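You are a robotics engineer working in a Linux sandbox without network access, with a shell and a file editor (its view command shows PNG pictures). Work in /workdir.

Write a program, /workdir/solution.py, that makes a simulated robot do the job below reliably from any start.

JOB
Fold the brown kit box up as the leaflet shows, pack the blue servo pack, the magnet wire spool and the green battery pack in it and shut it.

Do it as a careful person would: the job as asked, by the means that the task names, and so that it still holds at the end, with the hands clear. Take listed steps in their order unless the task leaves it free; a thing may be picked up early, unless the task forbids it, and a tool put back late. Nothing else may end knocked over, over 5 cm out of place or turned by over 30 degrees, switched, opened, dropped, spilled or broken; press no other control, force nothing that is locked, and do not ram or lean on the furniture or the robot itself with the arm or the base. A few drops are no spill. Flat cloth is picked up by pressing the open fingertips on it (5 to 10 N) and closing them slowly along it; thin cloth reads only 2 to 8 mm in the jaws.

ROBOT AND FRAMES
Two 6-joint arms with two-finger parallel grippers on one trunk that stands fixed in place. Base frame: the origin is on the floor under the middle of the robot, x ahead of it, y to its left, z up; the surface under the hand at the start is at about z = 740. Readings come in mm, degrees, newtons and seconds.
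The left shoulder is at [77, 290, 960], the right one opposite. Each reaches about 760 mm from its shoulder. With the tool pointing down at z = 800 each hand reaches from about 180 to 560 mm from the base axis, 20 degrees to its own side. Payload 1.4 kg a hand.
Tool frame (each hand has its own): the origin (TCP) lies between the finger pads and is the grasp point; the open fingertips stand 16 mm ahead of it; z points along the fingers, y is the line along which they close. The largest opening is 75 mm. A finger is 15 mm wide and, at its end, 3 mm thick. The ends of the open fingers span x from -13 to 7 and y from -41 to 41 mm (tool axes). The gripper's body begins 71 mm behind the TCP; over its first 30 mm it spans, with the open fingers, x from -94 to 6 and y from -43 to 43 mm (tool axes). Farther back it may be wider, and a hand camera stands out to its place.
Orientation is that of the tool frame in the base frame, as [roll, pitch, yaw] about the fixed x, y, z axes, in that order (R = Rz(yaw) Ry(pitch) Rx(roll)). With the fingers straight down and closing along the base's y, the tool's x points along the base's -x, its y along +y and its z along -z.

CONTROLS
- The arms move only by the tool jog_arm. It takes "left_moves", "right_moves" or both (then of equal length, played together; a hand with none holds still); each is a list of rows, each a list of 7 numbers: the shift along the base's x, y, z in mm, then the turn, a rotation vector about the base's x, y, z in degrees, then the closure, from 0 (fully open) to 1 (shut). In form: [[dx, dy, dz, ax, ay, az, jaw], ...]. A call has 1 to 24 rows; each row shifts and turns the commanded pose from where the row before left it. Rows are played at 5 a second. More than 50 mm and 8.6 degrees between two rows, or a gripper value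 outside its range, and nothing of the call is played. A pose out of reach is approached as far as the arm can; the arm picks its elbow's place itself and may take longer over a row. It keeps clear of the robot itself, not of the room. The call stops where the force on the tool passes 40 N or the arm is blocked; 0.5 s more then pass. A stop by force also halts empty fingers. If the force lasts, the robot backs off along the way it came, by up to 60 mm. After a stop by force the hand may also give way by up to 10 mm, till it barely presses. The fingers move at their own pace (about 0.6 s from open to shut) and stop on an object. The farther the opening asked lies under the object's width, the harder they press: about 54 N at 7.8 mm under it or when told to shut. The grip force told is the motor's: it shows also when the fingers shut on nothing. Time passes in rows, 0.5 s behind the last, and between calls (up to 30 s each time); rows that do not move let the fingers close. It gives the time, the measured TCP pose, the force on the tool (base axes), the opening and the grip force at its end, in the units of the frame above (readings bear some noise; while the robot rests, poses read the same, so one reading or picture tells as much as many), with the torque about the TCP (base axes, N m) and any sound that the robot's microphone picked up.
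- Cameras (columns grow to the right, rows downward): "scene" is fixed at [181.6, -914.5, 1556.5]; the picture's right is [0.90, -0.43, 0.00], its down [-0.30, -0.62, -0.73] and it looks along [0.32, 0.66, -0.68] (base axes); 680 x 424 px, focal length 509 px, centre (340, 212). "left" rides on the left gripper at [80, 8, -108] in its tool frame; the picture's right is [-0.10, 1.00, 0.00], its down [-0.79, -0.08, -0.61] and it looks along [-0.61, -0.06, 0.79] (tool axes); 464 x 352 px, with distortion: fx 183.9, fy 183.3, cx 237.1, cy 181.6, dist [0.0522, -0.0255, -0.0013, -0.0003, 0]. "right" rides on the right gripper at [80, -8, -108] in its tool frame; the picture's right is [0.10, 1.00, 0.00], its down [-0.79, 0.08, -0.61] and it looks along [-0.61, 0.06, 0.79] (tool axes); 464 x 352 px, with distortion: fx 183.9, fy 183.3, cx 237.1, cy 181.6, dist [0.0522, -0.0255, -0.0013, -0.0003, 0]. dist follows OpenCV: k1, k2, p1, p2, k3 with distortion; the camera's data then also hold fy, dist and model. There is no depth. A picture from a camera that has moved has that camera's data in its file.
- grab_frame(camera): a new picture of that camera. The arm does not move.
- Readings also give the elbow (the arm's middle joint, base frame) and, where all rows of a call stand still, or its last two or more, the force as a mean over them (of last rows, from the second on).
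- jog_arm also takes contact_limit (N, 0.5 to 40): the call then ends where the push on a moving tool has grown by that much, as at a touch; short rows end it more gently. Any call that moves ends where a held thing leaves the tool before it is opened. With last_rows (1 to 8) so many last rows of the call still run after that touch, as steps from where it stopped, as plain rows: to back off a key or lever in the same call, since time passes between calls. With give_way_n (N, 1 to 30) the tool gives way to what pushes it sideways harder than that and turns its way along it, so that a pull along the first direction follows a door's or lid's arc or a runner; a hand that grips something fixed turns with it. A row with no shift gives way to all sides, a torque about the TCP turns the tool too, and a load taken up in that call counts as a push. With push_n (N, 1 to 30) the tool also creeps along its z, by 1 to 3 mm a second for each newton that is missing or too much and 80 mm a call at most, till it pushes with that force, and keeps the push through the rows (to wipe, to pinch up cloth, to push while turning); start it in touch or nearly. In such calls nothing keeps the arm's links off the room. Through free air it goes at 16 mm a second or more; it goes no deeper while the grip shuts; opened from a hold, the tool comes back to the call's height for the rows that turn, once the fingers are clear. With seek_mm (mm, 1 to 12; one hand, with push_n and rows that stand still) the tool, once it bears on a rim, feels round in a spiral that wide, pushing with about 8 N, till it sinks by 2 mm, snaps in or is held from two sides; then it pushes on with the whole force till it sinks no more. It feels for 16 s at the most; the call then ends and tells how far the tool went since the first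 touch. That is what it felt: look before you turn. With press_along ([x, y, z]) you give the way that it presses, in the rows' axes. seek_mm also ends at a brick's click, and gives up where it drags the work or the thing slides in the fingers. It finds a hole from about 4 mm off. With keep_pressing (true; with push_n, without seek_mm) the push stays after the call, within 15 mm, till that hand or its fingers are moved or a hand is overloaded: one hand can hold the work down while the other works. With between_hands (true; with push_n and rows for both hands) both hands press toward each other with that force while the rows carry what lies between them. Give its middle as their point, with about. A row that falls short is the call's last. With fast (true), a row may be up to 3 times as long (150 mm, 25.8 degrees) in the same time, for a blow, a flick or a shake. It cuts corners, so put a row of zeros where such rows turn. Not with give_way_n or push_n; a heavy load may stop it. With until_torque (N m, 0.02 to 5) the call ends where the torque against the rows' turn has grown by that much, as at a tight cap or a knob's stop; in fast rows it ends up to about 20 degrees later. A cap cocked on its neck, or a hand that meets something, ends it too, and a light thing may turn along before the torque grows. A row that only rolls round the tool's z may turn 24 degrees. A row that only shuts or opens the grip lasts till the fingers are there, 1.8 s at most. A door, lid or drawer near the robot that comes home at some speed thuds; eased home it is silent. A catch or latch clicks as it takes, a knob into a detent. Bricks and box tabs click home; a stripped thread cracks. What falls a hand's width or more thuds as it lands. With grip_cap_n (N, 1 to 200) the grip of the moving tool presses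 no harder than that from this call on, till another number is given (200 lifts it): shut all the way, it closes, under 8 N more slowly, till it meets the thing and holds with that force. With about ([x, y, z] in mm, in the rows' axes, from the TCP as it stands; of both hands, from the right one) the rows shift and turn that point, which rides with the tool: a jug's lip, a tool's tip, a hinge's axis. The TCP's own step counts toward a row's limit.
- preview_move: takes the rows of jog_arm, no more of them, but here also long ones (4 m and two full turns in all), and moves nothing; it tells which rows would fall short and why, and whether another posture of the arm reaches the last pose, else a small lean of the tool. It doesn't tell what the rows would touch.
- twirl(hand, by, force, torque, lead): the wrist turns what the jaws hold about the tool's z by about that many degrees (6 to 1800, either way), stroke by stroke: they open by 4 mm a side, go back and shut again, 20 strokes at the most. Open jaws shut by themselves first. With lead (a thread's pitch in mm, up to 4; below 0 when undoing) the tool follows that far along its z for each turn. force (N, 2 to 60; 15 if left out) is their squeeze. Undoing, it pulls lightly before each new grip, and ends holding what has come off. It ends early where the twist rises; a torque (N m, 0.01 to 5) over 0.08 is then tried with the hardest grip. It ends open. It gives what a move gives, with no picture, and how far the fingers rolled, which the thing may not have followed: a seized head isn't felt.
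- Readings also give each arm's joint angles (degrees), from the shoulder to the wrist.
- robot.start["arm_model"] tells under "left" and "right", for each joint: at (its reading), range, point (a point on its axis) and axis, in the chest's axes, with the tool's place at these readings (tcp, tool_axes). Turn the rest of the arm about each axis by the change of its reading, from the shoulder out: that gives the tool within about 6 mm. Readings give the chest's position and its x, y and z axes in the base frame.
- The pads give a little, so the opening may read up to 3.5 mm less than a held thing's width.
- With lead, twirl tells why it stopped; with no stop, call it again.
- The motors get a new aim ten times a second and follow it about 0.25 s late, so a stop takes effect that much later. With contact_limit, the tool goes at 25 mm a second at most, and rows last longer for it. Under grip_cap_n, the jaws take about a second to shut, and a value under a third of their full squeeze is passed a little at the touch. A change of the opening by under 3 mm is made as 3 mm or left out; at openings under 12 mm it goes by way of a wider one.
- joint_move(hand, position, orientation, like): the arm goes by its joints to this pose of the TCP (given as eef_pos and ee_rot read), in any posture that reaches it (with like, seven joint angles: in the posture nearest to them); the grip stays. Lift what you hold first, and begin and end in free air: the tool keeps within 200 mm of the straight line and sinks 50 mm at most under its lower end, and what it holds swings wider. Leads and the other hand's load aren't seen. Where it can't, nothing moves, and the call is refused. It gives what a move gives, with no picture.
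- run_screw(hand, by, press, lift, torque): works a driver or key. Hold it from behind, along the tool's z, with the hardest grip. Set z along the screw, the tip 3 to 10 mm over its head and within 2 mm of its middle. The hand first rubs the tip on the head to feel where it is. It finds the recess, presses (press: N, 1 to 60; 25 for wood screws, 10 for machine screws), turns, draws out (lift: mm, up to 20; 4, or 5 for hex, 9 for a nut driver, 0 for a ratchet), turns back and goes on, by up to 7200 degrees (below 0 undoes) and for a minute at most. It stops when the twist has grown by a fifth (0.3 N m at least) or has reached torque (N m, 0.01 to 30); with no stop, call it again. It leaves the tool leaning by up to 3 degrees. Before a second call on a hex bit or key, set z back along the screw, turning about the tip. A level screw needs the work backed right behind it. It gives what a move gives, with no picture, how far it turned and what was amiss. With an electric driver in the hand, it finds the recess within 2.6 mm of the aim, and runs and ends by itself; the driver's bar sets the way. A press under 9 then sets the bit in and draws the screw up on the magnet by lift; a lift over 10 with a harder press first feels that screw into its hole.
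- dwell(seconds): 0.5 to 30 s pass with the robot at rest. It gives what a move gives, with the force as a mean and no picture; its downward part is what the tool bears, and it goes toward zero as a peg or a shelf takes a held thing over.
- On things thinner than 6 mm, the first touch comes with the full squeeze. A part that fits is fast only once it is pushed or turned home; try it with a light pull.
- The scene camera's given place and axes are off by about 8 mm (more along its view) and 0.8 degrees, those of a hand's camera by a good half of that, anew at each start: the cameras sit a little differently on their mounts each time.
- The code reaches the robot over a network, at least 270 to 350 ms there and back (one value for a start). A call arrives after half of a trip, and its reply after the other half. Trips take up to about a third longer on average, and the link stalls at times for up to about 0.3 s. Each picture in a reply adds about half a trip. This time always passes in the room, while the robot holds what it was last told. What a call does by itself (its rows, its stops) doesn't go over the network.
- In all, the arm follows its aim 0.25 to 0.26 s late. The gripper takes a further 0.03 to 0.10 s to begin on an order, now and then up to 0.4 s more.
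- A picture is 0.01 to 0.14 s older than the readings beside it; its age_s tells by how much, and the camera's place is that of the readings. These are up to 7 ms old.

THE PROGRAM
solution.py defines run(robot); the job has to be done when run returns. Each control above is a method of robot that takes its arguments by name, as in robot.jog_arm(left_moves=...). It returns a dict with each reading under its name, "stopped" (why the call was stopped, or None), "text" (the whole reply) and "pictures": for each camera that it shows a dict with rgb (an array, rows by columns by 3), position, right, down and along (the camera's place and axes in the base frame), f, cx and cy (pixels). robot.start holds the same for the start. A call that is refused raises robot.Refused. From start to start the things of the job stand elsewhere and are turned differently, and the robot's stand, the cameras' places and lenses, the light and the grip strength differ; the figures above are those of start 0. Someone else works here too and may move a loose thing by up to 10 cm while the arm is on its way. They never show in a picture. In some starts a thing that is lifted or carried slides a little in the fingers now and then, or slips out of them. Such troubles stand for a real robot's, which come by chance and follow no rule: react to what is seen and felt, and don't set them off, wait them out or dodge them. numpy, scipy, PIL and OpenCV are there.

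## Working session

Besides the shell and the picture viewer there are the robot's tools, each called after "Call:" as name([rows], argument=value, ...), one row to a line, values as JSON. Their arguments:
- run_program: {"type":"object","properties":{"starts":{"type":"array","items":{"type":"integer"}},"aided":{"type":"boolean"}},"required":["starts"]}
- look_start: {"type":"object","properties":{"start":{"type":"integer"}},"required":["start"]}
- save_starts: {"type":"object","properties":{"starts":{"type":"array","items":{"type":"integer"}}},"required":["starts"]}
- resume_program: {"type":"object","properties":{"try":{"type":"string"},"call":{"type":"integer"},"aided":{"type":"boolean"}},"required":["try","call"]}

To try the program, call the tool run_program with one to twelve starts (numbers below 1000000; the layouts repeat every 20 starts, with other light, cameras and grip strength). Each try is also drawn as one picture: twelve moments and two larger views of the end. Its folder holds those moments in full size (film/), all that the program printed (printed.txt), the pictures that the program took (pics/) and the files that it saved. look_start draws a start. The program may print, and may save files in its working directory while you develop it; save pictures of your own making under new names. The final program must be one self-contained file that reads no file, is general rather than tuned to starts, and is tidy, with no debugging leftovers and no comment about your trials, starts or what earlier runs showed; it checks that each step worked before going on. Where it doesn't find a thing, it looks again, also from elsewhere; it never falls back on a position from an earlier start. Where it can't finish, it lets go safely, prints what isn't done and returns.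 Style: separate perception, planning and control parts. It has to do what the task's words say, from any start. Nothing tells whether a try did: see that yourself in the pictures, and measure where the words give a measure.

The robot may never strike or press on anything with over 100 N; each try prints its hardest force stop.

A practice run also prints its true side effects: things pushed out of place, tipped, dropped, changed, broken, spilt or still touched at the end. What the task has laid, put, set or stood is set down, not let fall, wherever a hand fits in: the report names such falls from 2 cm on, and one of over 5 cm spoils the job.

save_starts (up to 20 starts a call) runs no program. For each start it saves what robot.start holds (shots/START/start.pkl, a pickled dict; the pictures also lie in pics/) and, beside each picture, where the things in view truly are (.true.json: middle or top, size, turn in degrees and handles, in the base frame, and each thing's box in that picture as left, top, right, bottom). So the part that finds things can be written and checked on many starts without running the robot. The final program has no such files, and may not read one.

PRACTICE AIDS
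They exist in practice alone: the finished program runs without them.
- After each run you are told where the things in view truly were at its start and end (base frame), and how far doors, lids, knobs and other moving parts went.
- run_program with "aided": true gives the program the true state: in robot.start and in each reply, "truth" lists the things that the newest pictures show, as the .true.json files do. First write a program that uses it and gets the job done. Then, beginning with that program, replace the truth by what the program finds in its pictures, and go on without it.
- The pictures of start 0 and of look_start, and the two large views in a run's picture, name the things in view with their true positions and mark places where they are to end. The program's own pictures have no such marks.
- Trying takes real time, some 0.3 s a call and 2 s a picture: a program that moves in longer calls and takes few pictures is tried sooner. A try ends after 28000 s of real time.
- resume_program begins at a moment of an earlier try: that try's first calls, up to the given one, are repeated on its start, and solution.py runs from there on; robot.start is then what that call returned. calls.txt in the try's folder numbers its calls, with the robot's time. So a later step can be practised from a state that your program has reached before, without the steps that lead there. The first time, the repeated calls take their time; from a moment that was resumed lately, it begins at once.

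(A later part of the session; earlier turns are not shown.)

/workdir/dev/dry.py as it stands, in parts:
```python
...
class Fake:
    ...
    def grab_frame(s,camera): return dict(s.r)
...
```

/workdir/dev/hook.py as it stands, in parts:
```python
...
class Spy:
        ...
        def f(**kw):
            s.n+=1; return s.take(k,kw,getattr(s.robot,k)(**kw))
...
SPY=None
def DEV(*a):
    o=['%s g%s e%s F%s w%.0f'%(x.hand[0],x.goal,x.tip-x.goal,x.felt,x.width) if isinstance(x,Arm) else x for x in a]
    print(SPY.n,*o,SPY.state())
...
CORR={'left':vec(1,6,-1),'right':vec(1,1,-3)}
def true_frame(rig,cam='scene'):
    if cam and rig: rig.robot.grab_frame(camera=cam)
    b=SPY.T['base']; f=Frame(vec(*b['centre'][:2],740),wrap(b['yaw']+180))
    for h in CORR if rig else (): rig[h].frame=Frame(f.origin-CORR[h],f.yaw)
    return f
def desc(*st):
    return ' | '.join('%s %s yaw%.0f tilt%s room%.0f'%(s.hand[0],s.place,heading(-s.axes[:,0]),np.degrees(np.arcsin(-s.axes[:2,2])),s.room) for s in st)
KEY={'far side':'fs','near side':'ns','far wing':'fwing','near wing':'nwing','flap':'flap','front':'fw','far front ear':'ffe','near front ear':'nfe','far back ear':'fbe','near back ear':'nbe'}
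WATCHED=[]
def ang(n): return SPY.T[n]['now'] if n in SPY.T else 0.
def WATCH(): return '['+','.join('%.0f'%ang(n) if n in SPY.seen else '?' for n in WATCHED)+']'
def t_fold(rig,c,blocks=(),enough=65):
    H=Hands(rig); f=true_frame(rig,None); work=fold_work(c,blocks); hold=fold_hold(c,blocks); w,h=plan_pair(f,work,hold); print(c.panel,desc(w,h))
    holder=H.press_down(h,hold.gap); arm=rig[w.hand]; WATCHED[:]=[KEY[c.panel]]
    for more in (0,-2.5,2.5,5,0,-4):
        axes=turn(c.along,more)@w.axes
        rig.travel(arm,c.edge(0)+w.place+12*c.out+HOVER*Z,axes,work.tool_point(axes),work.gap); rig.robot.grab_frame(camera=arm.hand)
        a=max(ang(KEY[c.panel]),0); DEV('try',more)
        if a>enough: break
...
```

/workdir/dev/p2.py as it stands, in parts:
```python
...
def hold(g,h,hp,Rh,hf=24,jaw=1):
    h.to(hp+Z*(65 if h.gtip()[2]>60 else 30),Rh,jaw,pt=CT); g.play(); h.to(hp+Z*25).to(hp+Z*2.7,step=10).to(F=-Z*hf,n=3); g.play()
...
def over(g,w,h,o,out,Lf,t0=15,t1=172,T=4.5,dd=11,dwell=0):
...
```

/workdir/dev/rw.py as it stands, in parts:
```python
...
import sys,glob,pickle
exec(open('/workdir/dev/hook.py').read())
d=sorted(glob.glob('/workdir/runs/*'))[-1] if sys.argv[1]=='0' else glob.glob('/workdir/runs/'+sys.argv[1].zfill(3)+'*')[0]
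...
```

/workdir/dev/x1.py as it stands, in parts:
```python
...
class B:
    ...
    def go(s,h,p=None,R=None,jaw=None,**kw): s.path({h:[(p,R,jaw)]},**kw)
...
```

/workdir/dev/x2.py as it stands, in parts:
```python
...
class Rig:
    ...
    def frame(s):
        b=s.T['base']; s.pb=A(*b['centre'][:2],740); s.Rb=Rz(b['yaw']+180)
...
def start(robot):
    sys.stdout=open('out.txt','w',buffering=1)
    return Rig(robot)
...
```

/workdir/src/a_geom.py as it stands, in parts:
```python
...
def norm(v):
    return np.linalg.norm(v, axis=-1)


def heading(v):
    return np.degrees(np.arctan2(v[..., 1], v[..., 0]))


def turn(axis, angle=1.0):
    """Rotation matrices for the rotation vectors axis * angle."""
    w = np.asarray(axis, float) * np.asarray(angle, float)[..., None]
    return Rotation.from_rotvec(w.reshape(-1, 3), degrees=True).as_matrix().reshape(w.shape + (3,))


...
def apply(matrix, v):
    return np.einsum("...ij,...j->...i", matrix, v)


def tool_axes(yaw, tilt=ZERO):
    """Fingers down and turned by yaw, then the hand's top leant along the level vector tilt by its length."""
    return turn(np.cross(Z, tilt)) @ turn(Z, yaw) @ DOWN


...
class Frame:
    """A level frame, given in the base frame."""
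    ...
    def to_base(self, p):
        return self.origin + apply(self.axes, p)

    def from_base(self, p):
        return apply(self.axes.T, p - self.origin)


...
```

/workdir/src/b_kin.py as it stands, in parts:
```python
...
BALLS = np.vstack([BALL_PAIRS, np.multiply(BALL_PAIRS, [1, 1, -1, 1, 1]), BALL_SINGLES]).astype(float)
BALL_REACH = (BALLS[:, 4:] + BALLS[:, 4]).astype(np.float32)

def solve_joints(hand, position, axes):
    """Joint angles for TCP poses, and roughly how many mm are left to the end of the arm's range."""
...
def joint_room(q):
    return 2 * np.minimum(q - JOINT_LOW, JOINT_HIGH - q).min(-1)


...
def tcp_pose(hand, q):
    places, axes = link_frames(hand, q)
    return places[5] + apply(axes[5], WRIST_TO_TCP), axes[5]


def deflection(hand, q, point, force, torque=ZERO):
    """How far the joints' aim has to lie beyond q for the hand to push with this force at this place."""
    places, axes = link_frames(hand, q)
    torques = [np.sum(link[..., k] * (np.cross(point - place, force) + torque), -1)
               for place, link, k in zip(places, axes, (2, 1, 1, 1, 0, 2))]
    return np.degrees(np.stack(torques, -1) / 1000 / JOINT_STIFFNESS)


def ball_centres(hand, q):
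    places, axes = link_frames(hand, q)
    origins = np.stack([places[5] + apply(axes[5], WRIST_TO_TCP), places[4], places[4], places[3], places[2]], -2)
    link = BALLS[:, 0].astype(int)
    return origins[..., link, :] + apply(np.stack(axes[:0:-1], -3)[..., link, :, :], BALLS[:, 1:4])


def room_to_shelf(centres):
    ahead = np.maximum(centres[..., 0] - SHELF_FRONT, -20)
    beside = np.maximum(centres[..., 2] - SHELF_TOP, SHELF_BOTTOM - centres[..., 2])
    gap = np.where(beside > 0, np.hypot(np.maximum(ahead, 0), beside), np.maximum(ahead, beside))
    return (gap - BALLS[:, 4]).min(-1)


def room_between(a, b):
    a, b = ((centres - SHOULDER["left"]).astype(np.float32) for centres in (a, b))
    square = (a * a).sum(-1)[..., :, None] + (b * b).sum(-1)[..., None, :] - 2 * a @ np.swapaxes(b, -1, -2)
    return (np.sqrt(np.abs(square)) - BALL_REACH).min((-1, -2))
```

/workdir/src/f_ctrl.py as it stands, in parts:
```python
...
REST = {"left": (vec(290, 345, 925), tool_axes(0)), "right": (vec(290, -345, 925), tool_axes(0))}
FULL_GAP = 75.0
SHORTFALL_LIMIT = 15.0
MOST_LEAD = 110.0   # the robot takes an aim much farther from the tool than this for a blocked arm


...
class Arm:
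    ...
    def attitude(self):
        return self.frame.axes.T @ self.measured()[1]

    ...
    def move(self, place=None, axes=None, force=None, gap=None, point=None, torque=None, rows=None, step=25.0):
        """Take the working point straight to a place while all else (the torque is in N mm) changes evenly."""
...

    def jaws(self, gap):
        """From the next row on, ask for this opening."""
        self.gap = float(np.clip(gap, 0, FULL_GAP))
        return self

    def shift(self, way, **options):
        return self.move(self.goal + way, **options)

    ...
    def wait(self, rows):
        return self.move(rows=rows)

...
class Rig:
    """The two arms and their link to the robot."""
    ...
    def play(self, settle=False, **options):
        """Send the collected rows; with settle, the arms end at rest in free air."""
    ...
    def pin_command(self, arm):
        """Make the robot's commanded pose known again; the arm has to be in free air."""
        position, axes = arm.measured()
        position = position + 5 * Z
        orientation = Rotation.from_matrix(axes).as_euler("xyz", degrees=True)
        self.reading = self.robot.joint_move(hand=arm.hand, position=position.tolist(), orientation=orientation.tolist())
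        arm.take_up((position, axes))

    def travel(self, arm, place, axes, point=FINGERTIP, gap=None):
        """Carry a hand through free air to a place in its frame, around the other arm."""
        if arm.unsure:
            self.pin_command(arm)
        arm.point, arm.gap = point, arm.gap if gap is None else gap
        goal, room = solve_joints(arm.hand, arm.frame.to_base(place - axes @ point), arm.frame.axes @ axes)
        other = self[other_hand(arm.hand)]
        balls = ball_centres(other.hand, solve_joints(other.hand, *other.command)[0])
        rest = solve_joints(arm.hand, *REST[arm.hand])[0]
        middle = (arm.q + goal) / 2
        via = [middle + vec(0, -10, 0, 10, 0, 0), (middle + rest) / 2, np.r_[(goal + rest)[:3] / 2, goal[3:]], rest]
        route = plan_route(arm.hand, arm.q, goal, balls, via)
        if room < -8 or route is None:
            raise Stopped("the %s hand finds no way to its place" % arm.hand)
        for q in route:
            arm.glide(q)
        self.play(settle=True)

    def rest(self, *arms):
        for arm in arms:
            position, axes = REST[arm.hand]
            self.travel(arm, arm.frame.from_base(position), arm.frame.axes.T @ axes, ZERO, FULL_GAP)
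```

```bash
cd /workdir; ./o
```

```text
far wing r [0.  1.3 0. ] yaw90 tilt[-0.  0.] room18
13 far wing press:sl-3 w63.4 N0 x-8 F25[0] | closed:sl-5 w52.6 N15 x-7 F22[1] | 14:sl9 w51.7 N10 x-8 F20[19] | 28:sl24 w48.2 N6 x-5 F16[37] | 42:sl38 w43.9 N0 x-3 F11[19] | released:sl0 w71.2 N1 x12 F3[19] B(389,60,742)2/0 fwing=19 fs=80
19 far wing press:sl-0 w75.0 N0 x2 F30[19] | closed:sl4 w61.6 N2 x15 F24[19] | 13:sl16 w56.4 N2 x11 F17[19] | 27:sl27 w49.1 N0 x0 F15[19] | 40:sl39 w38.7 N0 x-5 F14[19] | released:sl1 w65.4 N0 x0 F-0[19] B(372,61,742)-1/0 fwing=19 fs=80
25 far wing press:sl-4 w74.4 N0 x-8 F27[19] | closed:sl-4 w67.3 N10 x-5 F22[20] | 13:sl10 w63.1 N9 x-4 F19[44] | 27:sl23 w55.4 N0 x-5 F18[69] | 40:sl36 w42.2 N1 x-3 F14[91] | released:sl-1 w69.2 N0 x9 F0[44] B(370,63,742)-1/0 fwing=44 fs=80
31 far wing press:sl-4 w65.7 N0 x-7 F27[44] | closed:sl-5 w48.2 N0 x-5 F21[52] | 14:sl10 w38.2 N0 x-5 F19[82] | shut:sl11 w2.2 N51 x8 F17[104] | 46:sl45 w5.2 N26 x4 F18[129] | released:sl-0 w20.5 N0 x20 F2[71] B(357,66,742)2/0 fwing=71 fs=80
39 far wing press:sl-3 w73.8 N0 x-4 F23[71] | leant:sl23 w73.5 N0 x-5 F17[71] | 50:sl24 w50.1 N0 x-5 F18[108] | 35:sl24 w37.1 N0 x-5 F15[131] | 18:sl25 w18.6 N0 x-2 F15[162] | hold:sl25 w18.6 N0 x-2 F15[162] | released:sl0 w71.2 N0 x15 F2[92] B(357,66,742)2/0 fwing=92 fs=80
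near wing r [ 0.  -7.9  0. ] yaw90 tilt[-0.  -4.7] room13
50 near wing press:sl-2 w64.0 N0 x0 F24[0] | closed:sl-1 w47.2 N15 x4 F18[0] | 14:sl13 w46.3 N10 x3 F20[18] | 28:sl27 w43.7 N7 x4 F19[34] | 42:sl41 w39.6 N4 x6 F19[47] | released:sl-1 w66.0 N0 x8 F-1[19] B(357,65,742)2/0 nwing=19 fwing=92 ns=78
56 near wing press:sl-2 w75.0 N0 x-0 F28[19] | closed:sl-1 w64.0 N10 x3 F21[19] | 13:sl13 w59.9 N8 x3 F21[43] | 27:sl26 w51.9 N7 x3 F19[66] | 40:sl40 w39.6 N0 x6 F19[92] | released:sl-1 w66.7 N0 x6 F-1[45] B(356,65,742)2/0 nwing=45 fwing=92 ns=78
62 near wing press:sl-2 w66.7 N0 x0 F25[45] | closed:sl-1 w47.8 N2 x3 F21[49] | 14:sl13 w35.5 N0 x3 F19[82] | shut:sl15 w2.3 N27 x18 F19[104] | 46:sl45 w3.9 N27 x15 F14[128] | released:sl-2 w21.6 N0 x14 F-0[71] B(356,60,742)1/0 nwing=71 fwing=92 ns=78
flap r [2.5 0.  0. ] yaw-0 tilt[ 0. -0.] room18
73 flap press:sl-3 w61.6 N0 x-10 F24[1] | closed:sl-3 w55.4 N9 x-5 F22[1] | 14:sl10 w54.3 N12 x-5 F20[19] | 28:sl25 w51.5 N6 x-5 F20[39] | 42:sl38 w47.7 N0 x-4 F18[45] | released:sl-2 w74.5 N0 x-2 F4[23] B(356,56,742)1/0 flap=23 fwing=89 nwing=71
79 flap press:sl2 w74.8 N1 x7 F35[23] | closed:sl8 w60.5 N3 x20 F28[23] | 13:sl20 w51.7 N0 x17 F20[23] | 27:sl33 w43.0 N0 x16 F18[23] | 40:sl42 w33.8 N0 x2 F21[23] | released:sl3 w60.8 N0 x4 F-0[23] B(357,68,742)1/0 flap=23 fwing=80 nwing=71
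85 flap press:sl-2 w74.8 N0 x-3 F26[23] | closed:sl-2 w66.4 N8 x-0 F23[23] | 13:sl12 w60.2 N8 x0 F20[49] | 27:sl25 w51.1 N0 x-0 F20[76] | 40:sl37 w36.8 N0 x-1 F20[106] | released:sl-1 w63.4 N0 x2 F-2[52] B(357,67,742)1/0 flap=52 fwing=80 nwing=71
91 flap press:sl-2 w60.2 N0 x-2 F24[52] | closed:sl-3 w49.1 N1 x-2 F23[52] | 14:sl14 w23.4 N7 x-4 F21[111] | shut:sl14 w2.3 N27 x11 F18[105] | 46:sl42 w2.7 N29 x1 F18[125] | released:sl-2 w18.1 N0 x7 F-2[69] B(365,79,742)-1/0 flap=69 fwing=78 nwing=71
99 flap press:sl-2 w74.8 N0 x-0 F21[69] | leant:sl25 w74.0 N0 x-2 F19[69] | 50:sl25 w52.3 N0 x-0 F18[99] | 35:sl25 w34.8 N0 x0 F18[130] | 18:sl26 w19.2 N0 x1 F19[160] | hold:sl26 w19.2 N0 x1 F18[160] | released:sl-1 w71.5 N0 x4 F-0[91] B(365,79,742)-1/0 flap=91 fwing=78 nwing=71
end None
```

```bash
cd /workdir; mkdir -p old; cp -r src old/src_ctx4; cp dev/hook.py old/hook_ctx4.py
cat > src/e_plan.py <<'E'

# =====================================================================================================
# Planning: where and how the hands stand for a step
# =====================================================================================================

FINGERTIP = vec(4, 0, 16)
FULL_GAP = 75.0
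HOVER = 72.0           # height at which a fingertip clears the walls
AMPLE_ROOM = 24.0
MOST_LEAD = 110.0      # the robot takes an aim much farther from the tool than this for a blocked arm
HANDS = ("left", "right")


def other_hand(hand):
    return "left" if hand == "right" else "right"


@dataclass
class Pose:
    """A point of the hand at a place (box frame), where it pushes with a force."""
    place: np.ndarray
    axes: np.ndarray
    point: np.ndarray
    gap: float = 0.0
    force: np.ndarray = None

    @property
    def push(self):
        return ZERO if self.force is None else self.force

    def raised(self, height):
        return Pose(self.place * vec(1, 1, 0) + height * Z, self.axes, self.point, self.gap)


@dataclass
class Stance:
    """A hand, the values chosen for its step, the room that is left, and the balls that its arm passes through."""
    hand: str
    values: tuple
    room: float
    balls: np.ndarray


def finger_point(axes, direction, gap):
    """The tip (tool frame) of the finger that stands on this side of the hand."""
    side = np.sign(np.sum(axes[..., 1] * direction, -1))
    return FINGERTIP + side[..., None] * Y * gap / 2


def finger_outline(gap):
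    """Points on the wedge-shaped fingers, in the tool frame, leaving out the very tips."""
    return vec(*[(7 - share * 1.15 * h, side * (gap / 2 + back * (3 + 0.36 * h)), 16 - h)
                 for h in (14, 28, 48, 70) for share in (0, 0.5, 1) for side in (-1, 1) for back in (0, 1)])


def room_to_blocks(points, radii, blocks):
    """Clearance of clouds of balls from the table and from blocks (x0, x1, y0, y1, top) that stand on it."""
    room = (points[..., 2] - radii).min(-1)
    for x0, x1, y0, y1, top in blocks:
        beyond = np.stack([np.maximum(x0 - points[..., 0], points[..., 0] - x1),
                           np.maximum(y0 - points[..., 1], points[..., 1] - y1), points[..., 2] - top], -1)
        room = np.minimum(room, (norm(np.maximum(beyond, 0)) + np.minimum(beyond.max(-1), 0) - radii).min(-1))
    return 2 * room + 12


def assess(hand, frame, pose, blocks=()):
    """The room that a pose leaves, and the balls that outline the arm as it is aimed and as it stands."""
    tcp = pose.place - apply(pose.axes, pose.point)
    q, room = solve_joints(hand, frame.to_base(tcp), frame.axes @ pose.axes)
    aim = q + deflection(hand, q, frame.to_base(pose.place), apply(frame.axes, pose.push))
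    balls = ball_centres(hand, np.stack([aim, q]))
    fingers = tcp[..., None, :] + apply(pose.axes[..., None, :, :], finger_outline(pose.gap))
    lead = norm(tcp_pose(hand, aim)[0] - frame.to_base(tcp))
    rooms = [room + 10, joint_room(aim), *room_to_shelf(balls), AMPLE_ROOM + (MOST_LEAD - 15 - lead) / 4,
             room_to_blocks(fingers, 0, blocks), room_to_blocks(frame.from_base(balls[1]), BALLS[:, 4], blocks)]
    return np.min(rooms, 0), balls


def search(rate, low, high, rounds=4):
    """The best values within bounds, by repeated sampling; rate gives (room, cost) for a stack of values."""
    random = np.random.default_rng(0)
    count = 20 + 20 * len(low)
    values = random.uniform(low, high, (2 * count, len(low)))
    for _ in range(rounds):
        room, cost = rate(values)
        merit = np.minimum(room, AMPLE_ROOM) - cost
        order = np.argsort(-merit)[:count // 8]
        best = values[order]
        values = np.vstack([best, np.clip(best[random.integers(len(best) // 2, size=count)]
                                          + random.normal(size=(count, len(low))) * 0.7 * best.std(0), low, high)])
    return best[0], room[order[0]], merit[order[0]]


def choose(frame, poses, ranges, kinds=(0,), hands=HANDS, blocks=(), avoid=None):
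    """The stance with the most room.  poses(kind, *values) lists the poses of the step; each value has a range
    (least, best, most, the room that it is worth to stay at the best)."""
    low, best, high, worth = vec(*ranges).T

    def rate(hand, kind, values):
        room, balls = zip(*[assess(hand, frame, pose, blocks) for pose in poses(kind, *values.T)])
        if avoid is not None:
            room += tuple(room_between(own, other[:, None]).min(0) for own in balls for other in avoid)
        cost = (worth * ((values - best) / np.maximum(high - best, best - low)) ** 2).sum(-1)
        return np.min(room, 0), cost

    options = [(*search(lambda values: rate(hand, kind, values), low, high), hand, kind) for hand in hands for kind in kinds]
    values, room, _, hand, kind = max(options, key=lambda option: option[2])
    values = (kind, *map(np.asarray, values))
    return Stance(hand, values, room, np.array([assess(hand, frame, pose)[1] for pose in poses(*values)]))


def scaled(v, share):
    return np.asarray(share)[..., None] * v


@dataclass(frozen=True)
class Crease:
    """A crease that is folded from the flat.  spot is its middle, out points along the flap."""
    panel: str
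    spot: np.ndarray
    out: np.ndarray
    length: float
    half_span: float
    overfold: float

    @property
    def along(self):
        return np.cross(Z, self.out)

    def radial(self, angle):
        return self.out * cos(angle) + Z * sin(angle)

    def normal(self, angle):
        return Z * cos(angle) - self.out * sin(angle)

    def pose(self, facing, slide, roll, inside, lean, gap, force=None):
        """The jaws across the crease, the inner fingertip on the card, the hand leant the way that the flap folds."""
        axes = turn(self.out, roll) @ tool_axes(heading(self.along) + facing)
        place = self.spot - inside * self.out + scaled(self.along, slide) + CARD * Z
        return Pose(place, turn(-self.along, lean) @ axes, finger_point(axes, -self.out, gap), gap, force)

    def poses(self, *values):
        inside = FULL_GAP - 8 - self.length
        return [self.pose(*values, inside, 0, FULL_GAP).raised(HOVER), self.pose(*values, inside, 0, FULL_GAP, -24 * Z - 6 * self.out),
                self.pose(*values, 10, 40, 50, -22 * Z - 6 * self.out), self.pose(*values, inside + 10, 47, 25, -14 * Z)]

    def plan(self, frame, blocks=()):
        return choose(frame, self.poses, [(-self.half_span, 0, self.half_span, 1), (-28, 0, 28, 7)], (0, 180), blocks=blocks)


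EAR_OVERFOLD = 148.0


@dataclass(frozen=True)
class Ear:
    """An ear of a standing side wall; side and end tell at which corner of the box."""
    panel: str
    side: int
    end: int

    def pose(self, facing, head_start, angle, wall=86.0, gap=0.0):
        """The ear between the fingers.  The hand may begin turned ahead of the ear, to spare its wrist."""
        sense = self.side * self.end
        tilt = turn(self.side * Y, 90 - wall)
        away = self.side * self.end * facing < 0
        place = vec(0, self.end * 71.2, 29) + apply(turn(Z, sense * angle), self.end * (32 if away else 40) * Y)
        axes = tool_axes(facing + sense * np.maximum(angle, head_start))
        return Pose(vec(self.side * 84, 0, 0) + apply(tilt, place), tilt @ axes, FINGERTIP, gap)

    def poses(self, *values):
        return [self.pose(*values, 0).raised(HOVER)] + [self.pose(*values, angle) for angle in (0, 75, EAR_OVERFOLD)]

    def plan(self, frame, hand):
        return choose(frame, self.poses, [(0, 0, 45, 10)], (90, -90), [hand])


@dataclass(frozen=True)
class Hold:
    """Where the shut fingers may press the card down: within spread of a spot."""
    spot: np.ndarray
    spread: tuple
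    force: float

    def poses(self, _, x, y, yaw, lean_x, lean_y):
        pose = Pose(self.spot + scaled(X, x) + scaled(Y, y) + CARD * Z, tool_axes(yaw, scaled(X, lean_x) + scaled(Y, lean_y)),
                    FINGERTIP, 0, -self.force * Z)
        return [pose.raised(HOVER), pose]

    def plan(self, frame, works, blocks=()):
        ranges = [(-s, 0, s, 3) for s in self.spread] + [(-170, 0, 170, 1), (-28, 0, 28, 4), (-28, 0, 28, 4)]
        return choose(frame, self.poses, ranges, hands=[other_hand(works[0].hand)], blocks=blocks,
                      avoid=np.vstack([work.balls for work in works]))


def plan_route(hand, start, goal, other, via):
    """Joint way points from start to goal that keep clear of the other arm's balls; None if there are none."""
    floor = min(tcp_pose(hand, q)[0][2] for q in (start, goal)) - 15
    best, best_room = None, -np.inf
    for points in [[start, goal]] + [[start, q, goal] for q in via]:
        q = np.vstack([np.linspace(a, b, 12)[1:-1] for a, b in zip(points, points[1:])])
        balls = ball_centres(hand, q)
        room = min(room_between(balls, other).min(), room_to_shelf(balls).min(),
                   2 * (tcp_pose(hand, q)[0][:, 2].min() - floor) + 10)
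        if room > best_room:
            best, best_room = points[1:], room
        if room > 12:
            break
    return best if best_room > -3 else None
E
python - <<'E'
s=open('src/f_ctrl.py').read()
s=s.replace('FULL_GAP = 75.0\n','').replace("MOST_LEAD = 110.0   # the robot takes an aim much farther from the tool than this for a blocked arm\n","")
s=s.replace('''    def jaws(self, gap):''','''    def go(self, pose, **options):
        return self.move(pose.place, pose.axes, **{"force": pose.push, "gap": pose.gap, "point": pose.point, **options})

    def jaws(self, gap):''')
old=s[s.index("    def travel("):s.index("        other = self[other_hand")]
s=s.replace(old,'''    def travel(self, arm, pose):
        """Carry a hand through free air to a pose in its frame, around the other arm."""
        if arm.unsure:
            self.pin_command(arm)
        arm.point, arm.gap = pose.point, pose.gap
        goal, room = solve_joints(arm.hand, arm.frame.to_base(pose.place - pose.axes @ pose.point), arm.frame.axes @ pose.axes)
''')
s=s.replace("self.travel(arm, arm.frame.from_base(position), arm.frame.axes.T @ axes, ZERO, FULL_GAP)","self.travel(arm, Pose(arm.frame.from_base(position), arm.frame.axes.T @ axes, ZERO, FULL_GAP))")
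open('src/f_ctrl.py','w').write(s)
s=open('dev/hook.py').read()
s=s[:s.index("def desc(")]+'''def desc(*st):
    return ' | '.join('%s %s room%.0f'%(s.hand[0],vec(*s.values),s.room) for s in st)
KEY={'far side':'fs','near side':'ns','far wing':'fwing','near wing':'nwing','flap':'flap','front':'fw','inner wall':'iw','far front ear':'ffe','near front ear':'nfe','far back ear':'fbe','near back ear':'nbe'}
WATCHED=[]
def ang(n): return SPY.T[n]['now'] if n in SPY.T else 0.
def WATCH(): return '['+','.join('%.0f'%ang(n) if n in SPY.seen else '?' for n in WATCHED)+']'
def boot(robot):
    rig=Rig(robot)
    for a in rig.arms.values(): a.unsure=True
    rig.rest(rig['left'],rig['right']); true_frame(rig); return rig
def LOOK(arm,*keys):
    arm.rig.robot.grab_frame(camera=arm.hand); f=true_frame(None); arm.frame=Frame(f.origin-CORR[arm.hand],f.yaw); WATCHED[:]=keys
'''
open('dev/hook.py','w').write(s)
E
cat > src/g_job.py <<'E'

# =====================================================================================================
# The steps of the job
# =====================================================================================================

FAR_SIDE = Crease("far side", vec(84, 0, 0), X, 49.5, 45, 139)
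NEAR_SIDE = Crease("near side", vec(-84, 0, 0), -X, 49.5, 45, 139)
FAR_WING = Crease("far wing", vec(79.5, -208, 0), X, 41.5, 18, 162)
NEAR_WING = Crease("near wing", vec(-79.5, -208, 0), -X, 41.5, 18, 162)
FLAP = Crease("flap", vec(0, -262.7, 0), -Y, 40, 35, 168)
INNER = Crease("inner wall", vec(0, 127, 0), Y, 49, 12, 178)
EARS = [Ear("far front ear", 1, 1), Ear("near front ear", -1, 1), Ear("far back ear", 1, -1), Ear("near back ear", -1, -1)]
PRESS, SIDE_PUSH, SQUEEZE = 24.0, 6.0, 12.0


def pinch_path(c, inside, start):
    """Leans and openings that take a flap up between a planted fingertip and the other finger's pad.  The edge
    has to stick to the pad until the flap is so steep that closing alone pushes it over."""
    angle = np.arange(start, c.overfold + 1.0)
    x, z = inside + c.length * cos(angle), c.length * sin(angle)
    gap = np.sqrt(np.maximum(x * x + z * z - z[0] ** 2, 1))
    lean = np.degrees(np.arctan2(z, x) - np.arctan2(z[0], gap))
    steep = np.flatnonzero((angle - lean > 50) & (lean <= 42))
    if not len(steep):
        keep = lean <= 42
        return angle[keep], lean[keep], gap[keep]
    k = steep[0]
    top = 48 if c.overfold < 145 else max(lean[k], 30)
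    lean[k:] = np.linspace(lean[k], top, len(angle) - k)
    between = angle - lean
    on_pad = inside * cos(lean) + c.length * cos(between) + CARD * sin(between)
    gap[k:] = np.where(between < 90, on_pad, (inside * sin(angle) + CARD) / np.maximum(sin(between), 0.3))[k:]
    return angle, lean, np.minimum.accumulate(gap)


class Hands:
    """What the hands can do with the card."""

    def __init__(self, rig):
        self.rig = rig

    def press_down(self, hand, pose):
        arm = self.rig[hand]
        self.rig.travel(arm, pose.raised(HOVER))
        arm.move(pose.place + 22 * Z).move(pose.place, step=10).move(force=pose.push)
        self.rig.play()
        return arm

    def withdraw(self, *arms):
        for arm in arms:
            arm.move(force=ZERO, torque=ZERO).shift(max(HOVER - arm.goal[2], 10) * Z)
            self.rig.play()

    def pinch_up(self, c, stance, start):
        """One stroke on a flap that stands at the angle start."""
        rig, arm = self.rig, self.rig[stance.hand]
        reach = max(c.length * cos(start), 0) + CARD * sin(start)
        inside = 10 if start < 8 else min(FULL_GAP - 8 - reach, c.length + 4)
        angles, leans, gaps = pinch_path(c, inside, start)
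        at = lambda lean, gap, force=None: c.pose(*stance.values, inside, lean, gap, force)
        wide = min(inside + reach + 10, FULL_GAP)
        landing = at(-2, wide)
        arm.go(landing.raised(max(arm.goal[2], 20))).go(landing.raised(15)).go(landing, step=7).wait(1)
        arm.move(force=-PRESS * Z - SIDE_PUSH * c.out, torque=8 * wide * c.along)
        arm.jaws(gaps[0] - 6).move(point=at(0, gaps[0]).point, rows=4)
        rig.play(grip_cap_n=SQUEEZE)
        slope = np.degrees(np.arcsin(arm.attitude[2, 1])) * np.sign(arm.attitude[:, 1] @ c.out)
        found = arm.width - gaps[0] if start < 55 else 0
        DEV(c.panel, 'start %.0f inside %.0f found %.1f slope %.0f to %.0f/%.0f' % (start, inside, found, slope, angles[-1], leans[-1]), WATCH())
        arm.move(torque=-330 * c.along, rows=1)
        way = np.cumsum(np.maximum(np.diff(leans, prepend=0) / 4.5, -np.diff(gaps, prepend=gaps[0]) / 5))
        for step in np.linspace(0, way[-1], int(way[-1]) + 2)[1:]:
            angle, lean, gap = (np.interp(step, way, values) for values in (angles, leans, gaps))
            gap += np.interp(angle, (70, 130), (found, 0))
            force = np.interp(angle, (70, 130), (1, 0.7)) * (2 - PRESS) * Z - np.interp(angle, (70, 130), (1, 0.3)) * SIDE_PUSH * c.out
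            arm.go(at(lean + slope * (1 - lean / 60), gap, force), gap=gap - 2 - min(0.06 * lean, 2) * (angle < 100), rows=1)
        arm.wait(8 if angles[-1] > 120 else 1)
        rig.play()
        DEV('   top', 'w%.0f/%.0f' % (arm.width, gap), WATCH())
        rest = 0.62 * (angles[-1] - 13)
        gap = min(inside + max(c.length * cos(rest), 0) + 12, FULL_GAP)
        arm.go(at(lean * 0.8, max(arm.width + 7, gap - 15), -9 * Z), torque=ZERO, rows=3)
        arm.go(at(6, gap).raised(8), rows=5).go(at(0, gap).raised(HOVER))
        rig.play(settle=True, grip_cap_n=200)

    def fold_ear(self, ear, stance, wall):
        rig, arm = self.rig, self.rig[stance.hand]
        head_start = float(stance.values[1])
        fork = 22 + 0.45 * head_start
        at = lambda angle, wall=86.0, gap=0.0: ear.pose(*stance.values, angle, wall, gap)
        arm.go(at(0, wall, fork).raised(60)).go(at(0, wall, fork), step=14)
        arm.go(at(head_start / 2, (wall + 86) / 2, fork / 3), rows=2).go(at(head_start), rows=2).wait(2)
        rig.play(grip_cap_n=25)
        DEV(ear.panel, arm, WATCH())
        for angle in np.linspace(head_start, EAR_OVERFOLD, int((EAR_OVERFOLD - head_start) / 7.5) + 2)[1:]:
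            arm.go(at(angle), rows=1)
        arm.wait(4)
        rig.play()
        DEV('   over', arm, WATCH())
        for angle in np.linspace(EAR_OVERFOLD, 86, 9)[1:]:
            arm.go(at(angle), rows=1)
        arm.go(at(84, 82, 22), rows=2).go(at(84, 82, 22).raised(HOVER))
        rig.play(grip_cap_n=200)
        DEV('   done', WATCH())
E
cat >> dev/hook.py <<'E'
def t_crease(rig,c,blocks=(),enough=72,n=6):
    H=Hands(rig); st=c.plan(true_frame(rig,None),blocks); print(c.panel,desc(st)); arm=rig[st.hand]
    keys=[KEY[c.panel]]+['wt']*(c is INNER)
    rig.travel(arm,c.poses(*st.values)[0])
    for k in range(n):
        LOOK(arm,*keys); a=max(sum(map(ang,keys)),0)
        if a>=enough: break
        H.pinch_up(c,st,a)
    DEV('creased'); rig.rest(arm); true_frame(rig)
WALLS=[(82,97,-130,130,48),(-97,-82,-130,130,48)]
def t_ears(rig,ears,hand,hold,blocks):
    H=Hands(rig); f=true_frame(rig,None); sts=[e.plan(f,hand) for e in ears]; h=hold.plan(f,sts,blocks); print('ears',desc(*sts,h))
    holder=H.press_down(h.hand,hold.poses(*h.values)[1]); arm=rig[hand]
    for e,st in zip(ears,sts):
        k=KEY[e.panel]; rig.travel(arm,e.pose(*st.values,0,80,30).raised(HOVER+10)); LOOK(arm,k,k[0]+'s'); H.fold_ear(e,st,ang(k[0]+'s') or 79)
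    rig.rest(arm); H.withdraw(holder); rig.rest(holder); true_frame(rig)
E
cat > solution.py <<'E'
exec(open('/workdir/dev/hook.py').read())
@wrapped
def run(robot):
    rig=boot(robot)
    t_ears(rig,EARS[:2],'left',Hold(vec(0,-165,0),(30,35),12),WALLS+[(75,92,-256,-128,42),(-92,-75,-256,-128,42),(-75,75,-268,-258,42)])
    t_ears(rig,EARS[2:],'right',Hold(vec(0,130,0),(40,25),12),WALLS[:0]+[(-97,97,60,85,55)])
    t_crease(rig,INNER,[(-97,-25,60,85,55),(25,97,60,85,55),(82,97,-75,75,48),(-97,-82,-75,75,48)],90)
E
python dev/dry.py; grep -v "^[0-9]" /tmp/dry/out.txt
```

```text
10 lines

ears l [-90.   0.] room26 | l [90.   7.4] room24 | r [  0.   -7.1 -13.   34.2 -28.  -19. ] room-6
ears r [90.  0.] room13 | r [-90.   25.3] room24 | l [  0.    8.8  16.8 -58.  -15.1  25.5] room-9
ABORT Stopped('the right hand finds no way to its place')
end 0.0
```

```bash
cd /workdir; cat >> dev/hook.py <<'E'
def why(st,frame,poses,blocks=(),avoid=None):
    for pose in poses(*st.values):
        hand=st.hand; tcp=pose.place-pose.axes@pose.point
        q,room=solve_joints(hand,frame.to_base(tcp),frame.axes@pose.axes); aim=q+deflection(hand,q,frame.to_base(pose.place),frame.axes@pose.push)
        balls=ball_centres(hand,np.stack([aim,q])); fingers=tcp+apply(pose.axes,finger_outline(pose.gap))
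        print('   q',q.round(0),'reach %.0f aimj %.0f'%(room+10,joint_room(aim)),'shelf',room_to_shelf(balls).round(0),'lead %.0f'%norm(tcp_pose(hand,aim)[0]-frame.to_base(tcp)),
          'fing %.0f balls %.0f'%(room_to_blocks(fingers,0,blocks),room_to_blocks(frame.from_base(balls[1]),BALLS[:,4],blocks)),
          '' if avoid is None else np.array([min(room_between(o,other).min() for o in balls) for other in avoid]).round(0))
E
cat > t.py <<'E'
exec(open('/workdir/dev/hook.py').read())
import time
f=Frame(vec(365,79,740),-1)
for ears,hand,hold,blocks in [(EARS[:2],'left',Hold(vec(0,-165,0),(30,35),12),WALLS+[(75,92,-256,-128,42),(-92,-75,-256,-128,42),(-75,75,-268,-258,42)]),(EARS[2:],'right',Hold(vec(0,130,0),(40,25),12),[(-97,97,60,85,55)])]:
    t=time.time(); sts=[e.plan(f,hand) for e in ears]; t1=time.time(); h=hold.plan(f,sts,blocks); print(desc(*sts,h),t1-t,time.time()-t1)
    why(h,f,hold.poses,blocks,np.vstack([s.balls for s in sts]))
E
python t.py
```

```text
l [-90.   0.] room26 | l [90.  1.] room24 | r [  0.   -6.7  -7.   48.4 -25.4 -28. ] room-5 0.08482646942138672 0.2598283290863037
   q [ 32.   9. 138.  -5.  -9. -12.] reach 83 aimj 73 shelf [76. 76.] lead 0 fing 147 balls 98 [130. 142. 159.  85. 127. 126. 138.  43.]
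   q [ 32.  25. 142. -24.  -9. -12.] reach 76 aimj 61 shelf [41. 76.] lead 62 fing 36 balls -5 [129. 126. 144.  98. 151. 134. 123.  52.]
r [90.  0.] room9 | r [-90.   30.9] room24 | l [  0.   13.4  13.4 -47.6 -28.   28. ] room-6 0.08148360252380371 0.21180295944213867
   q [ -5.   6. 143.  -0.  25.  37.] reach 75 aimj 65 shelf [104. 104.] lead 0 fing 138 balls 46 [ 99. 109. 125.  54. 151. 139.  95.  -1.]
   q [ -5.  22. 147. -21.  25.  37.] reach 67 aimj 53 shelf [ 65. 104.] lead 54 fing 35 balls -6 [ 97.  93. 111.  71. 150. 149.  98.  30.]
```

```bash
cd /workdir; python - <<'E'
s=open('src/b_kin.py').read()
s=s.replace("BALL_REACH = ","BEHIND_FINGERS = (BALLS[:, 0] > 0) | (BALLS[:, 3] < -50)\nBALL_REACH = ")
open('src/b_kin.py','w').write(s)
s=open('src/e_plan.py').read()
s=s.replace("room_to_blocks(fingers, 0, blocks), room_to_blocks(frame.from_base(balls[1]), BALLS[:, 4], blocks)]","room_to_blocks(fingers, 0, blocks),\n             room_to_blocks(frame.from_base(balls[1][..., BEHIND_FINGERS, :]), BALLS[BEHIND_FINGERS, 4], blocks)]")
open('src/e_plan.py','w').write(s)
s=open('dev/hook.py').read()
s=s.replace("room_to_blocks(frame.from_base(balls[1]),BALLS[:,4],blocks)","room_to_blocks(frame.from_base(balls[1][BEHIND_FINGERS]),BALLS[BEHIND_FINGERS,4],blocks)")
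open('dev/hook.py','w').write(s)
E
python t.py; python dev/dry.py; grep -v "^[0-9]" /tmp/dry/out.txt; tail -2 runs/037_start15/calls.txt
```

```text
l [-90.   0.] room48 | l [90.  1.] room24 | r [ 0.   2.   0.5  4.1 -0.9  0.8] room41 0.08943605422973633 0.25955724716186523
   q [32. 38. 90. 52.  1. 29.] reach 81 aimj 71 shelf [131. 131.] lead 0 fing 158 balls 201 [ 94.  89.  98.  56. 148. 138. 128.  48.]
   q [32. 45. 94. 40.  1. 29.] reach 105 aimj 100 shelf [ 95. 103.] lead 29 fing 45 balls 62 [ 85.  90.  96.  76. 169. 157. 126.  47.]
r [90.  0.] room9 | r [-90.   30.9] room24 | l [ 0.  -5.8  1.2 15.4 -1.1 -0.3] room26 0.08220672607421875 0.2269892692565918
   q [-13.  26. 109.  45.  -0. -27.] reach 97 aimj 87 shelf [131. 131.] lead 0 fing 109 balls 192 [ 75.  83.  98.  34. 120. 126.  95.  26.]
   q [-13.  35. 113.  31.  -0. -27.] reach 124 aimj 118 shelf [ 94. 102.] lead 21 fing 45 balls 59 [ 89.  77.  93.  65. 135. 122. 101.  30.]
10 lines

ears l [-90.   0.] room48 | l [90.   7.4] room24 | r [ 0.  -2.4 -1.5 -1.2 -0.2 -1.3] room41
ears r [90.  0.] room13 | r [-90.   25.3] room24 | l [ 0.   0.7 -2.2 11.6  1.4  3.7] room29
ABORT Stopped('the right hand finds no way to its place')
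end 0.0
217 461.7 s jog_arm
218 462.1 s grab_frame
```

```bash
cd /workdir; cat /tmp/dry/out.txt | cut -c1-200; cat > t.py <<'E'
exec(open('/workdir/dev/hook.py').read())
f=Frame(vec(370,62,740),1)
for ears,hand,hold,blocks in [(EARS[2:],'right',Hold(vec(0,130,0),(40,25),12),[(-97,97,60,85,55)])]:
    sts=[e.plan(f,hand) for e in ears]; h=hold.plan(f,sts,blocks); print(desc(*sts,h))
    for e,s in zip(ears,sts): why(s,f,e.poses)
E
python t.py
```

```text
ears l [-90.   0.] room48 | l [90.   7.4] room24 | r [ 0.  -2.4 -1.5 -1.2 -0.2 -1.3] room41
10 far front ear l g[ 86.  103.2  28.9] e[ 1.2 -0.4  3.5] F[0.6 0.2 0.3] w0 [?,?] B(370,62,741)1/0 
11    over l g[69.1 44.1 30.1] e[3.  1.1 3. ] F[0.6 0.2 0.3] w0 [?,?] B(370,62,741)1/0 
12    done [?,?] B(370,62,741)1/0 
15 near front ear l g[-81.9 102.9  29.2] e[-2.2  0.8 -2.6] F[0.6 0.2 0.3] w0 [-0,-0] B(370,62,741)1/0 
16    over l g[-69.1  44.1  30.1] e[ 0.5 -0.1  0.7] F[0.6 0.2 0.3] w0 [-0,-0] B(370,62,741)1/0 
17    done [-0,-0] B(370,62,741)1/0 
ears r [90.  0.] room13 | r [-90.   25.3] room24 | l [ 0.   0.7 -2.2 11.6  1.4  3.7] room29
ABORT Stopped('the right hand finds no way to its place')
end 0.0
r [90.  0.] room13 | r [-90.   25.3] room24 | l [ 0.   0.7 -2.2 11.6  1.4  3.7] room29
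   q [ 37.  68.  34.  82.  -2. -54.] reach 18 aimj 13 shelf [119. 119.] lead 0 fing 183 balls 287 
   q [ 37.  69.  41.  73.  -2. -54.] reach 25 aimj 31 shelf [116. 116.] lead 0 fing 97 balls 201 
   q [35. 72. 35. 76. -2. 19.] reach 19 aimj 25 shelf [110. 110.] lead 0 fing 100 balls 199 
   q [34. 65. 49. 69. -2. 91.] reach 35 aimj 38 shelf [126. 126.] lead 0 fing 98 balls 198 
   q [ 42.  19. 119.  39.   3. 106.] reach 34 aimj 24 shelf [68. 68.] lead 0 fing 183 balls 294 
   q [ 42.  25. 123.  30.   3. 106.] reach 34 aimj 24 shelf [63. 63.] lead 0 fing 97 balls 208 
   q [43. 38. 99. 40.  3. 57.] reach 106 aimj 96 shelf [62. 62.] lead 0 fing 101 balls 224 
   q [55. 46. 85. 47.  3. -4.] reach 92 aimj 82 shelf [81. 81.] lead 0 fing 99 balls 212 
```

```bash
cd /workdir; sed -i 's/e.pose(\*st.values,0,80,30).raised(HOVER+10)/e.pose(*st.values,0,88,30).raised(HOVER-5)/' dev/hook.py; python - <<'E'
s=open('src/g_job.py').read()
s=s.replace("arm.go(at(0, wall, fork).raised(60)).go(at(0, wall, fork), step=14)","""above = at(0, 88, fork)
        above.place = at(0, wall).place + ear.side * 2 * X
        arm.go(above.raised(60)).go(above, step=14)""")
s=s.replace("arm.go(at(head_start / 2, (wall + 86) / 2, fork / 3), rows=2)","arm.go(at(head_start / 2, 86, fork / 3), rows=2)")
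s=s.replace("arm.go(at(84, 82, 22), rows=2).go(at(84, 82, 22).raised(HOVER))","arm.go(at(84, 85, 26), rows=2).go(at(84, 87, 26).raised(HOVER - 5))")
open('src/g_job.py','w').write(s)
E
python dev/dry.py; grep -v "^[0-9]" /tmp/dry/out.txt; grep inside /tmp/dry/out.txt | head -2
```

```text
29 lines

ears l [-90.   0.] room48 | l [90.   7.4] room24 | r [ 0.  -2.4 -1.5 -1.2 -0.2 -1.3] room41
ears r [90.  0.] room13 | r [-90.   25.3] room24 | l [ 0.   0.7 -2.2 11.6  1.4  3.7] room29
inner wall l [180.   10.  -16.4] room9
end 0.0
40 inner wall start 0 inside 10 found -6.0 slope -3 to 49/41 [0,-0] B(370,62,741)1/0 
44 inner wall start 0 inside 10 found -6.0 slope -3 to 49/41 [0,-0] B(370,62,741)1/0 
```

Call:
resume_program(try="037_start15", call=218, aided=true)

```text
start 15: the program ran to its end; ended at 642 s after 65 calls; force stops 0; side effects: none; picture: runs/038_start15/film.png
truly, at the start (base frame, mm): brown kit box middle [370.0, 62.0, 741.0], turned -179.0 degrees; blue servo pack middle [599.0, 108.0, 752.0], turned 80.0 degrees; brown kit box inside top [370.0, 60.0, 743.0], turned -179.0 degrees; magnet wire spool middle [598.0, -19.0, 751.0], turned 16.0 degrees; green battery pack middle [564.0, -115.0, 751.0], turned -117.0 degrees; brown kit box right lid wing middle [276.0, -137.0, 741.0], turned to 0.0 degrees (shut 90.0, open 0.0); brown kit box right front ear middle [259.0, 160.0, 741.0], turned to -0.0 degrees (shut 90.0, open 0.0); brown kit box front wall middle [368.0, 161.0, 741.0], turned to -0.0 degrees (shut 90.0, open 0.0); brown kit box lid middle [374.0, -132.0, 741.0], turned to 0.0 degrees (shut 90.0, open 0.0); brown kit box wall top middle [367.0, 189.0, 741.0], turned to -0.0 degrees (shut 90.0, open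 0.0); brown kit box right side middle [261.0, 59.0, 741.0], turned to -0.0 degrees (shut 90.0, open 0.0); brown kit box right back ear middle [264.0, -39.0, 741.0], turned to 0.0 degrees (shut 90.0, open 0.0); brown kit box inner wall middle [367.0, 216.0, 741.0], turned to 0.0 degrees (shut 90.0, open 0.0); brown kit box back wall middle [372.0, -38.0, 741.0], turned to -0.0 degrees (shut 90.0, open 0.0); brown kit box lid flap middle [376.0, -221.0, 741.0], turned to 0.0 degrees (shut 90.0, open 0.0); brown kit box left lid wing middle [472.0, -133.0, 741.0], turned to 0.0 degrees (shut 90.0, open 0.0)
truly, at the end (base frame, mm): brown kit box middle [359.0, 90.0, 742.0], turned 178.0 degrees; blue servo pack middle [599.0, 108.0, 752.0], turned 80.0 degrees; brown kit box inside top [358.0, 88.0, 743.0], turned 178.0 degrees; magnet wire spool middle [598.0, -19.0, 751.0], turned 16.0 degrees; green battery pack middle [530.0, -125.0, 751.0], turned -122.0 degrees; red t-shirt middle [345.0, 402.0, 775.0], its own corners (two of the hem, then the upper outer ends) [[300.0, 396.0, 743.0], [340.0, 389.0, 741.0], [391.0, 329.0, 741.0], [325.0, 503.0, 741.0]], the middle of its top edge [399.0, 416.0, 747.0], 20% lying open; folded blue t-shirt middle [398.0, -350.0, 771.0], turned -89.0 degrees; folded blue t-shirt middle [400.0, -338.0, 750.0], turned -91.0 degrees; brown kit box inner wall middle [364.0, 217.0, 777.0], turned to 81.7 degrees (shut 90.0, open 0.0); brown kit box wall top middle [364.0, 216.0, 752.0], turned to 1.2 degrees (shut 90.0, open 0.0); brown kit box right front ear middle [301.0, 169.0, 771.0], turned to 79.1 degrees (shut 90.0, open 0.0); brown kit box lid flap middle [347.0, -172.0, 762.0], turned to 90.8 degrees (shut 90.0, open 0.0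); brown kit box front wall middle [363.0, 188.0, 747.0], turned to 11.9 degrees (shut 90.0, open 0.0); brown kit box left front ear middle [423.0, 167.0, 771.0], turned to 71.5 degrees (shut 90.0, open 0.0); blue tray middle [329.0, -570.0, 757.0], turned -90.0 degrees; brown kit box right lid wing middle [265.0, -103.0, 759.0], turned to 71.0 degrees (shut 90.0, open 0.0)
truly, parts that move: brown kit box right lid wing turns from 90 (shut) to 0 (open) degrees: 0 at the start, 0 to 128.2 on the way, 71 at the end; brown kit box right front ear turns from 90 (shut) to 0 (open) degrees: -0 at the start, -0.1 to 148.6 on the way, 79.1 at the end; brown kit box front wall turns from 90 (shut) to 0 (open) degrees: -0 at the start, -1 to 37.2 on the way, 11.9 at the end; brown kit box lid turns from 90 (shut) to 0 (open) degrees: 0 at the start, 0 to 3.6 on the way, -0 at the end; brown kit box wall top turns from 90 (shut) to 0 (open) degrees: -0 at the start, -0.1 to 12.1 on the way, 1.2 at the end; brown kit box right side turns from 90 (shut) to 0 (open) degrees: -0 at the start, -0 to 88.3 on the way, 78.5 at the end; brown kit box right back ear turns from 90 (shut) to 0 (open) degrees: 0 at the start, 0 to 146.2 on the way, 77.8 at the end; brown kit box inner wall turns from 90 (shut) to 0 (open) degrees: 0 at the start, 0 to 152 on the way, 81.7 at the end
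```

```bash
cd /workdir; ./o | cut -c1-230
```

```text
ears l [-90.   0.] room48 | l [90.  1.] room24 | r [ 0.   2.   0.5  4.1 -0.9  0.8] room41
10 far front ear l g[ 86.  103.2  28.9] e[0.8 0.2 1.4] F[-3.9  1.   1.6] w2 [-1,85] B(365,79,742)-1/0 fwing=78 nwing=71 fs=85 flap=91
11    over l g[69.1 44.1 30.1] e[-2.9 12.5  2.2] F[ 3.6 -0.3  2.2] w5 [130,80] B(362,78,743)0/1 ffe=130 lid=3 fs=80 bw=-4 fwing=78 nwing=71 flap=91
12    done [72,78] B(362,78,742)0/0 ffe=72 fwing=78 nwing=71 fs=78 flap=91 fw=1
15 near front ear l g[-85.5 103.2  29. ] e[0.4 1.1 0.5] F[ 0.9 -0.7 -1. ] w2 [2,86] B(361,78,742)1/0 nfe=2 fwing=78 nwing=71 flap=91 ns=86
16    over l g[-69.1  44.1  30.1] e[-2.4  2.5  1. ] F[ 2.3 -2.4  0.2] w2 [149,88] B(361,78,742)1/1 nfe=149 ns=88 fwing=78 nwing=71 flap=91 ffe=72
17    done [80,79] B(361,78,742)1/0 nfe=80 fwing=78 nwing=71 flap=91 ns=79 ffe=72
ears r [90.  0.] room9 | r [-90.   28.4] room24 | l [ 0.   2.4  1.8  7.4  1.4 -1.2] room27
26 far back ear r g[  86.  -103.2   28.9] e[ 1.4 -2.2  0.3] F[-5.9 -3.8  1.1] w2 [0,87] B(362,78,742)1/0 ffe=72 nfe=80 fwing=78 fs=87 ns=78
28    over r g[ 69.1 -44.1  30.1] e[-9.4 -3.8  0.6] F[5.2 3.4 2.9] w4 [134,84] B(357,79,742)-1/0 fbe=134 fs=84 ffe=71 nfe=80 fwing=78 ns=78
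29    done [74,81] B(357,79,742)-2/0 fbe=74 ffe=71 nfe=80 fs=81 fwing=78 ns=78
32 near back ear r g[-70.8 -99.4  30. ] e[ 0.9  0.2 -0.6] F[-3.3 -3.7  0.2] w2 [28,85] B(357,79,742)-2/0 nbe=28 ffe=71 nfe=80 nwing=71 ns=85 fbe=74
33    over r g[-69.1 -44.1  30.1] e[1.6 0.8 1.6] F[-2.  -3.5  1.5] w2 [146,85] B(357,79,742)-2/0 nbe=146 ns=85 ffe=71 nfe=80 fbe=74 fs=81 nwing=71
34    done [78,79] B(357,79,742)-2/0 fw=-1 nbe=78 ffe=71 nfe=80 ns=79 fbe=74 nwing=71 fs=81
inner wall l [180.   12.  -14.3] room8
41 inner wall start 1 inside 10 found 4.7 slope -2 to 50/41 [0,1] B(357,81,741)-2/0 nfe=80 ffe=71 ns=79 fs=81 nbe=78
42    top w56/61 [0,1] B(357,81,741)-2/0 wt=1 nfe=81 ffe=71 ns=81 fs=81 nbe=78
45 inner wall start 1 inside 10 found 4.4 slope -2 to 50/41 [0,1] B(357,83,742)-2/0 wt=1 nfe=80 ffe=71 ns=79 fs=81 nbe=78
46    top w55/60 [13,0] B(357,83,742)-2/0 iw=13 nfe=80 ffe=71 ns=79 fs=81 nbe=78
49 inner wall start 13 inside 19 found 5.2 slope -2 to 70/41 [13,1] B(357,84,742)-2/0 iw=13 nfe=79 ffe=71 ns=79 fs=81 nbe=78
50    top w58/62 [65,12] B(357,84,742)-2/0 iw=65 wt=12 nfe=79 ffe=71 ns=79 fs=81 nbe=78 fbe=74
53 inner wall start 26 inside 22 found 1.9 slope -2 to 89/42 [34,1] B(357,87,742)-2/0 iw=34 wt=1 nfe=79 ffe=71 ns=79 fs=81 nbe=78
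54    top w45/51 [93,10] B(357,88,742)-2/0 iw=93 wt=10 nfe=79 ffe=71 ns=79 fs=81 nbe=78 fbe=74
57 inner wall start 48 inside 32 found -4.9 slope -2 to 178/30 [57,3] B(357,90,742)-2/0 wt=3 iw=57 nfe=79 ffe=71 ns=78 fs=81 nbe=78
58    top w15/7 [152,5] B(357,90,742)-2/0 iw=152 wt=5 nfe=79 ffe=79 ns=78 fs=81 nbe=78 fbe=74
61 inner wall start 83 inside 53 found 0.0 slope -2 to 178/30 [88,2] B(359,90,741)-2/0 iw=88 wt=2 nfe=79 ffe=71 ns=78 fs=81 nbe=78 fbe=74
62    top w53/9 [99,6] B(359,90,741)-2/0 fw=37 iw=99 wt=6 nfe=79 ffe=72 ns=78 fs=79 nbe=78 fbe=74
63 creased B(359,90,742)-2/0 iw=82 nfe=79 wt=1 fw=12 ffe=72 ns=78 fs=79 nbe=78 fbe=74
end None
```

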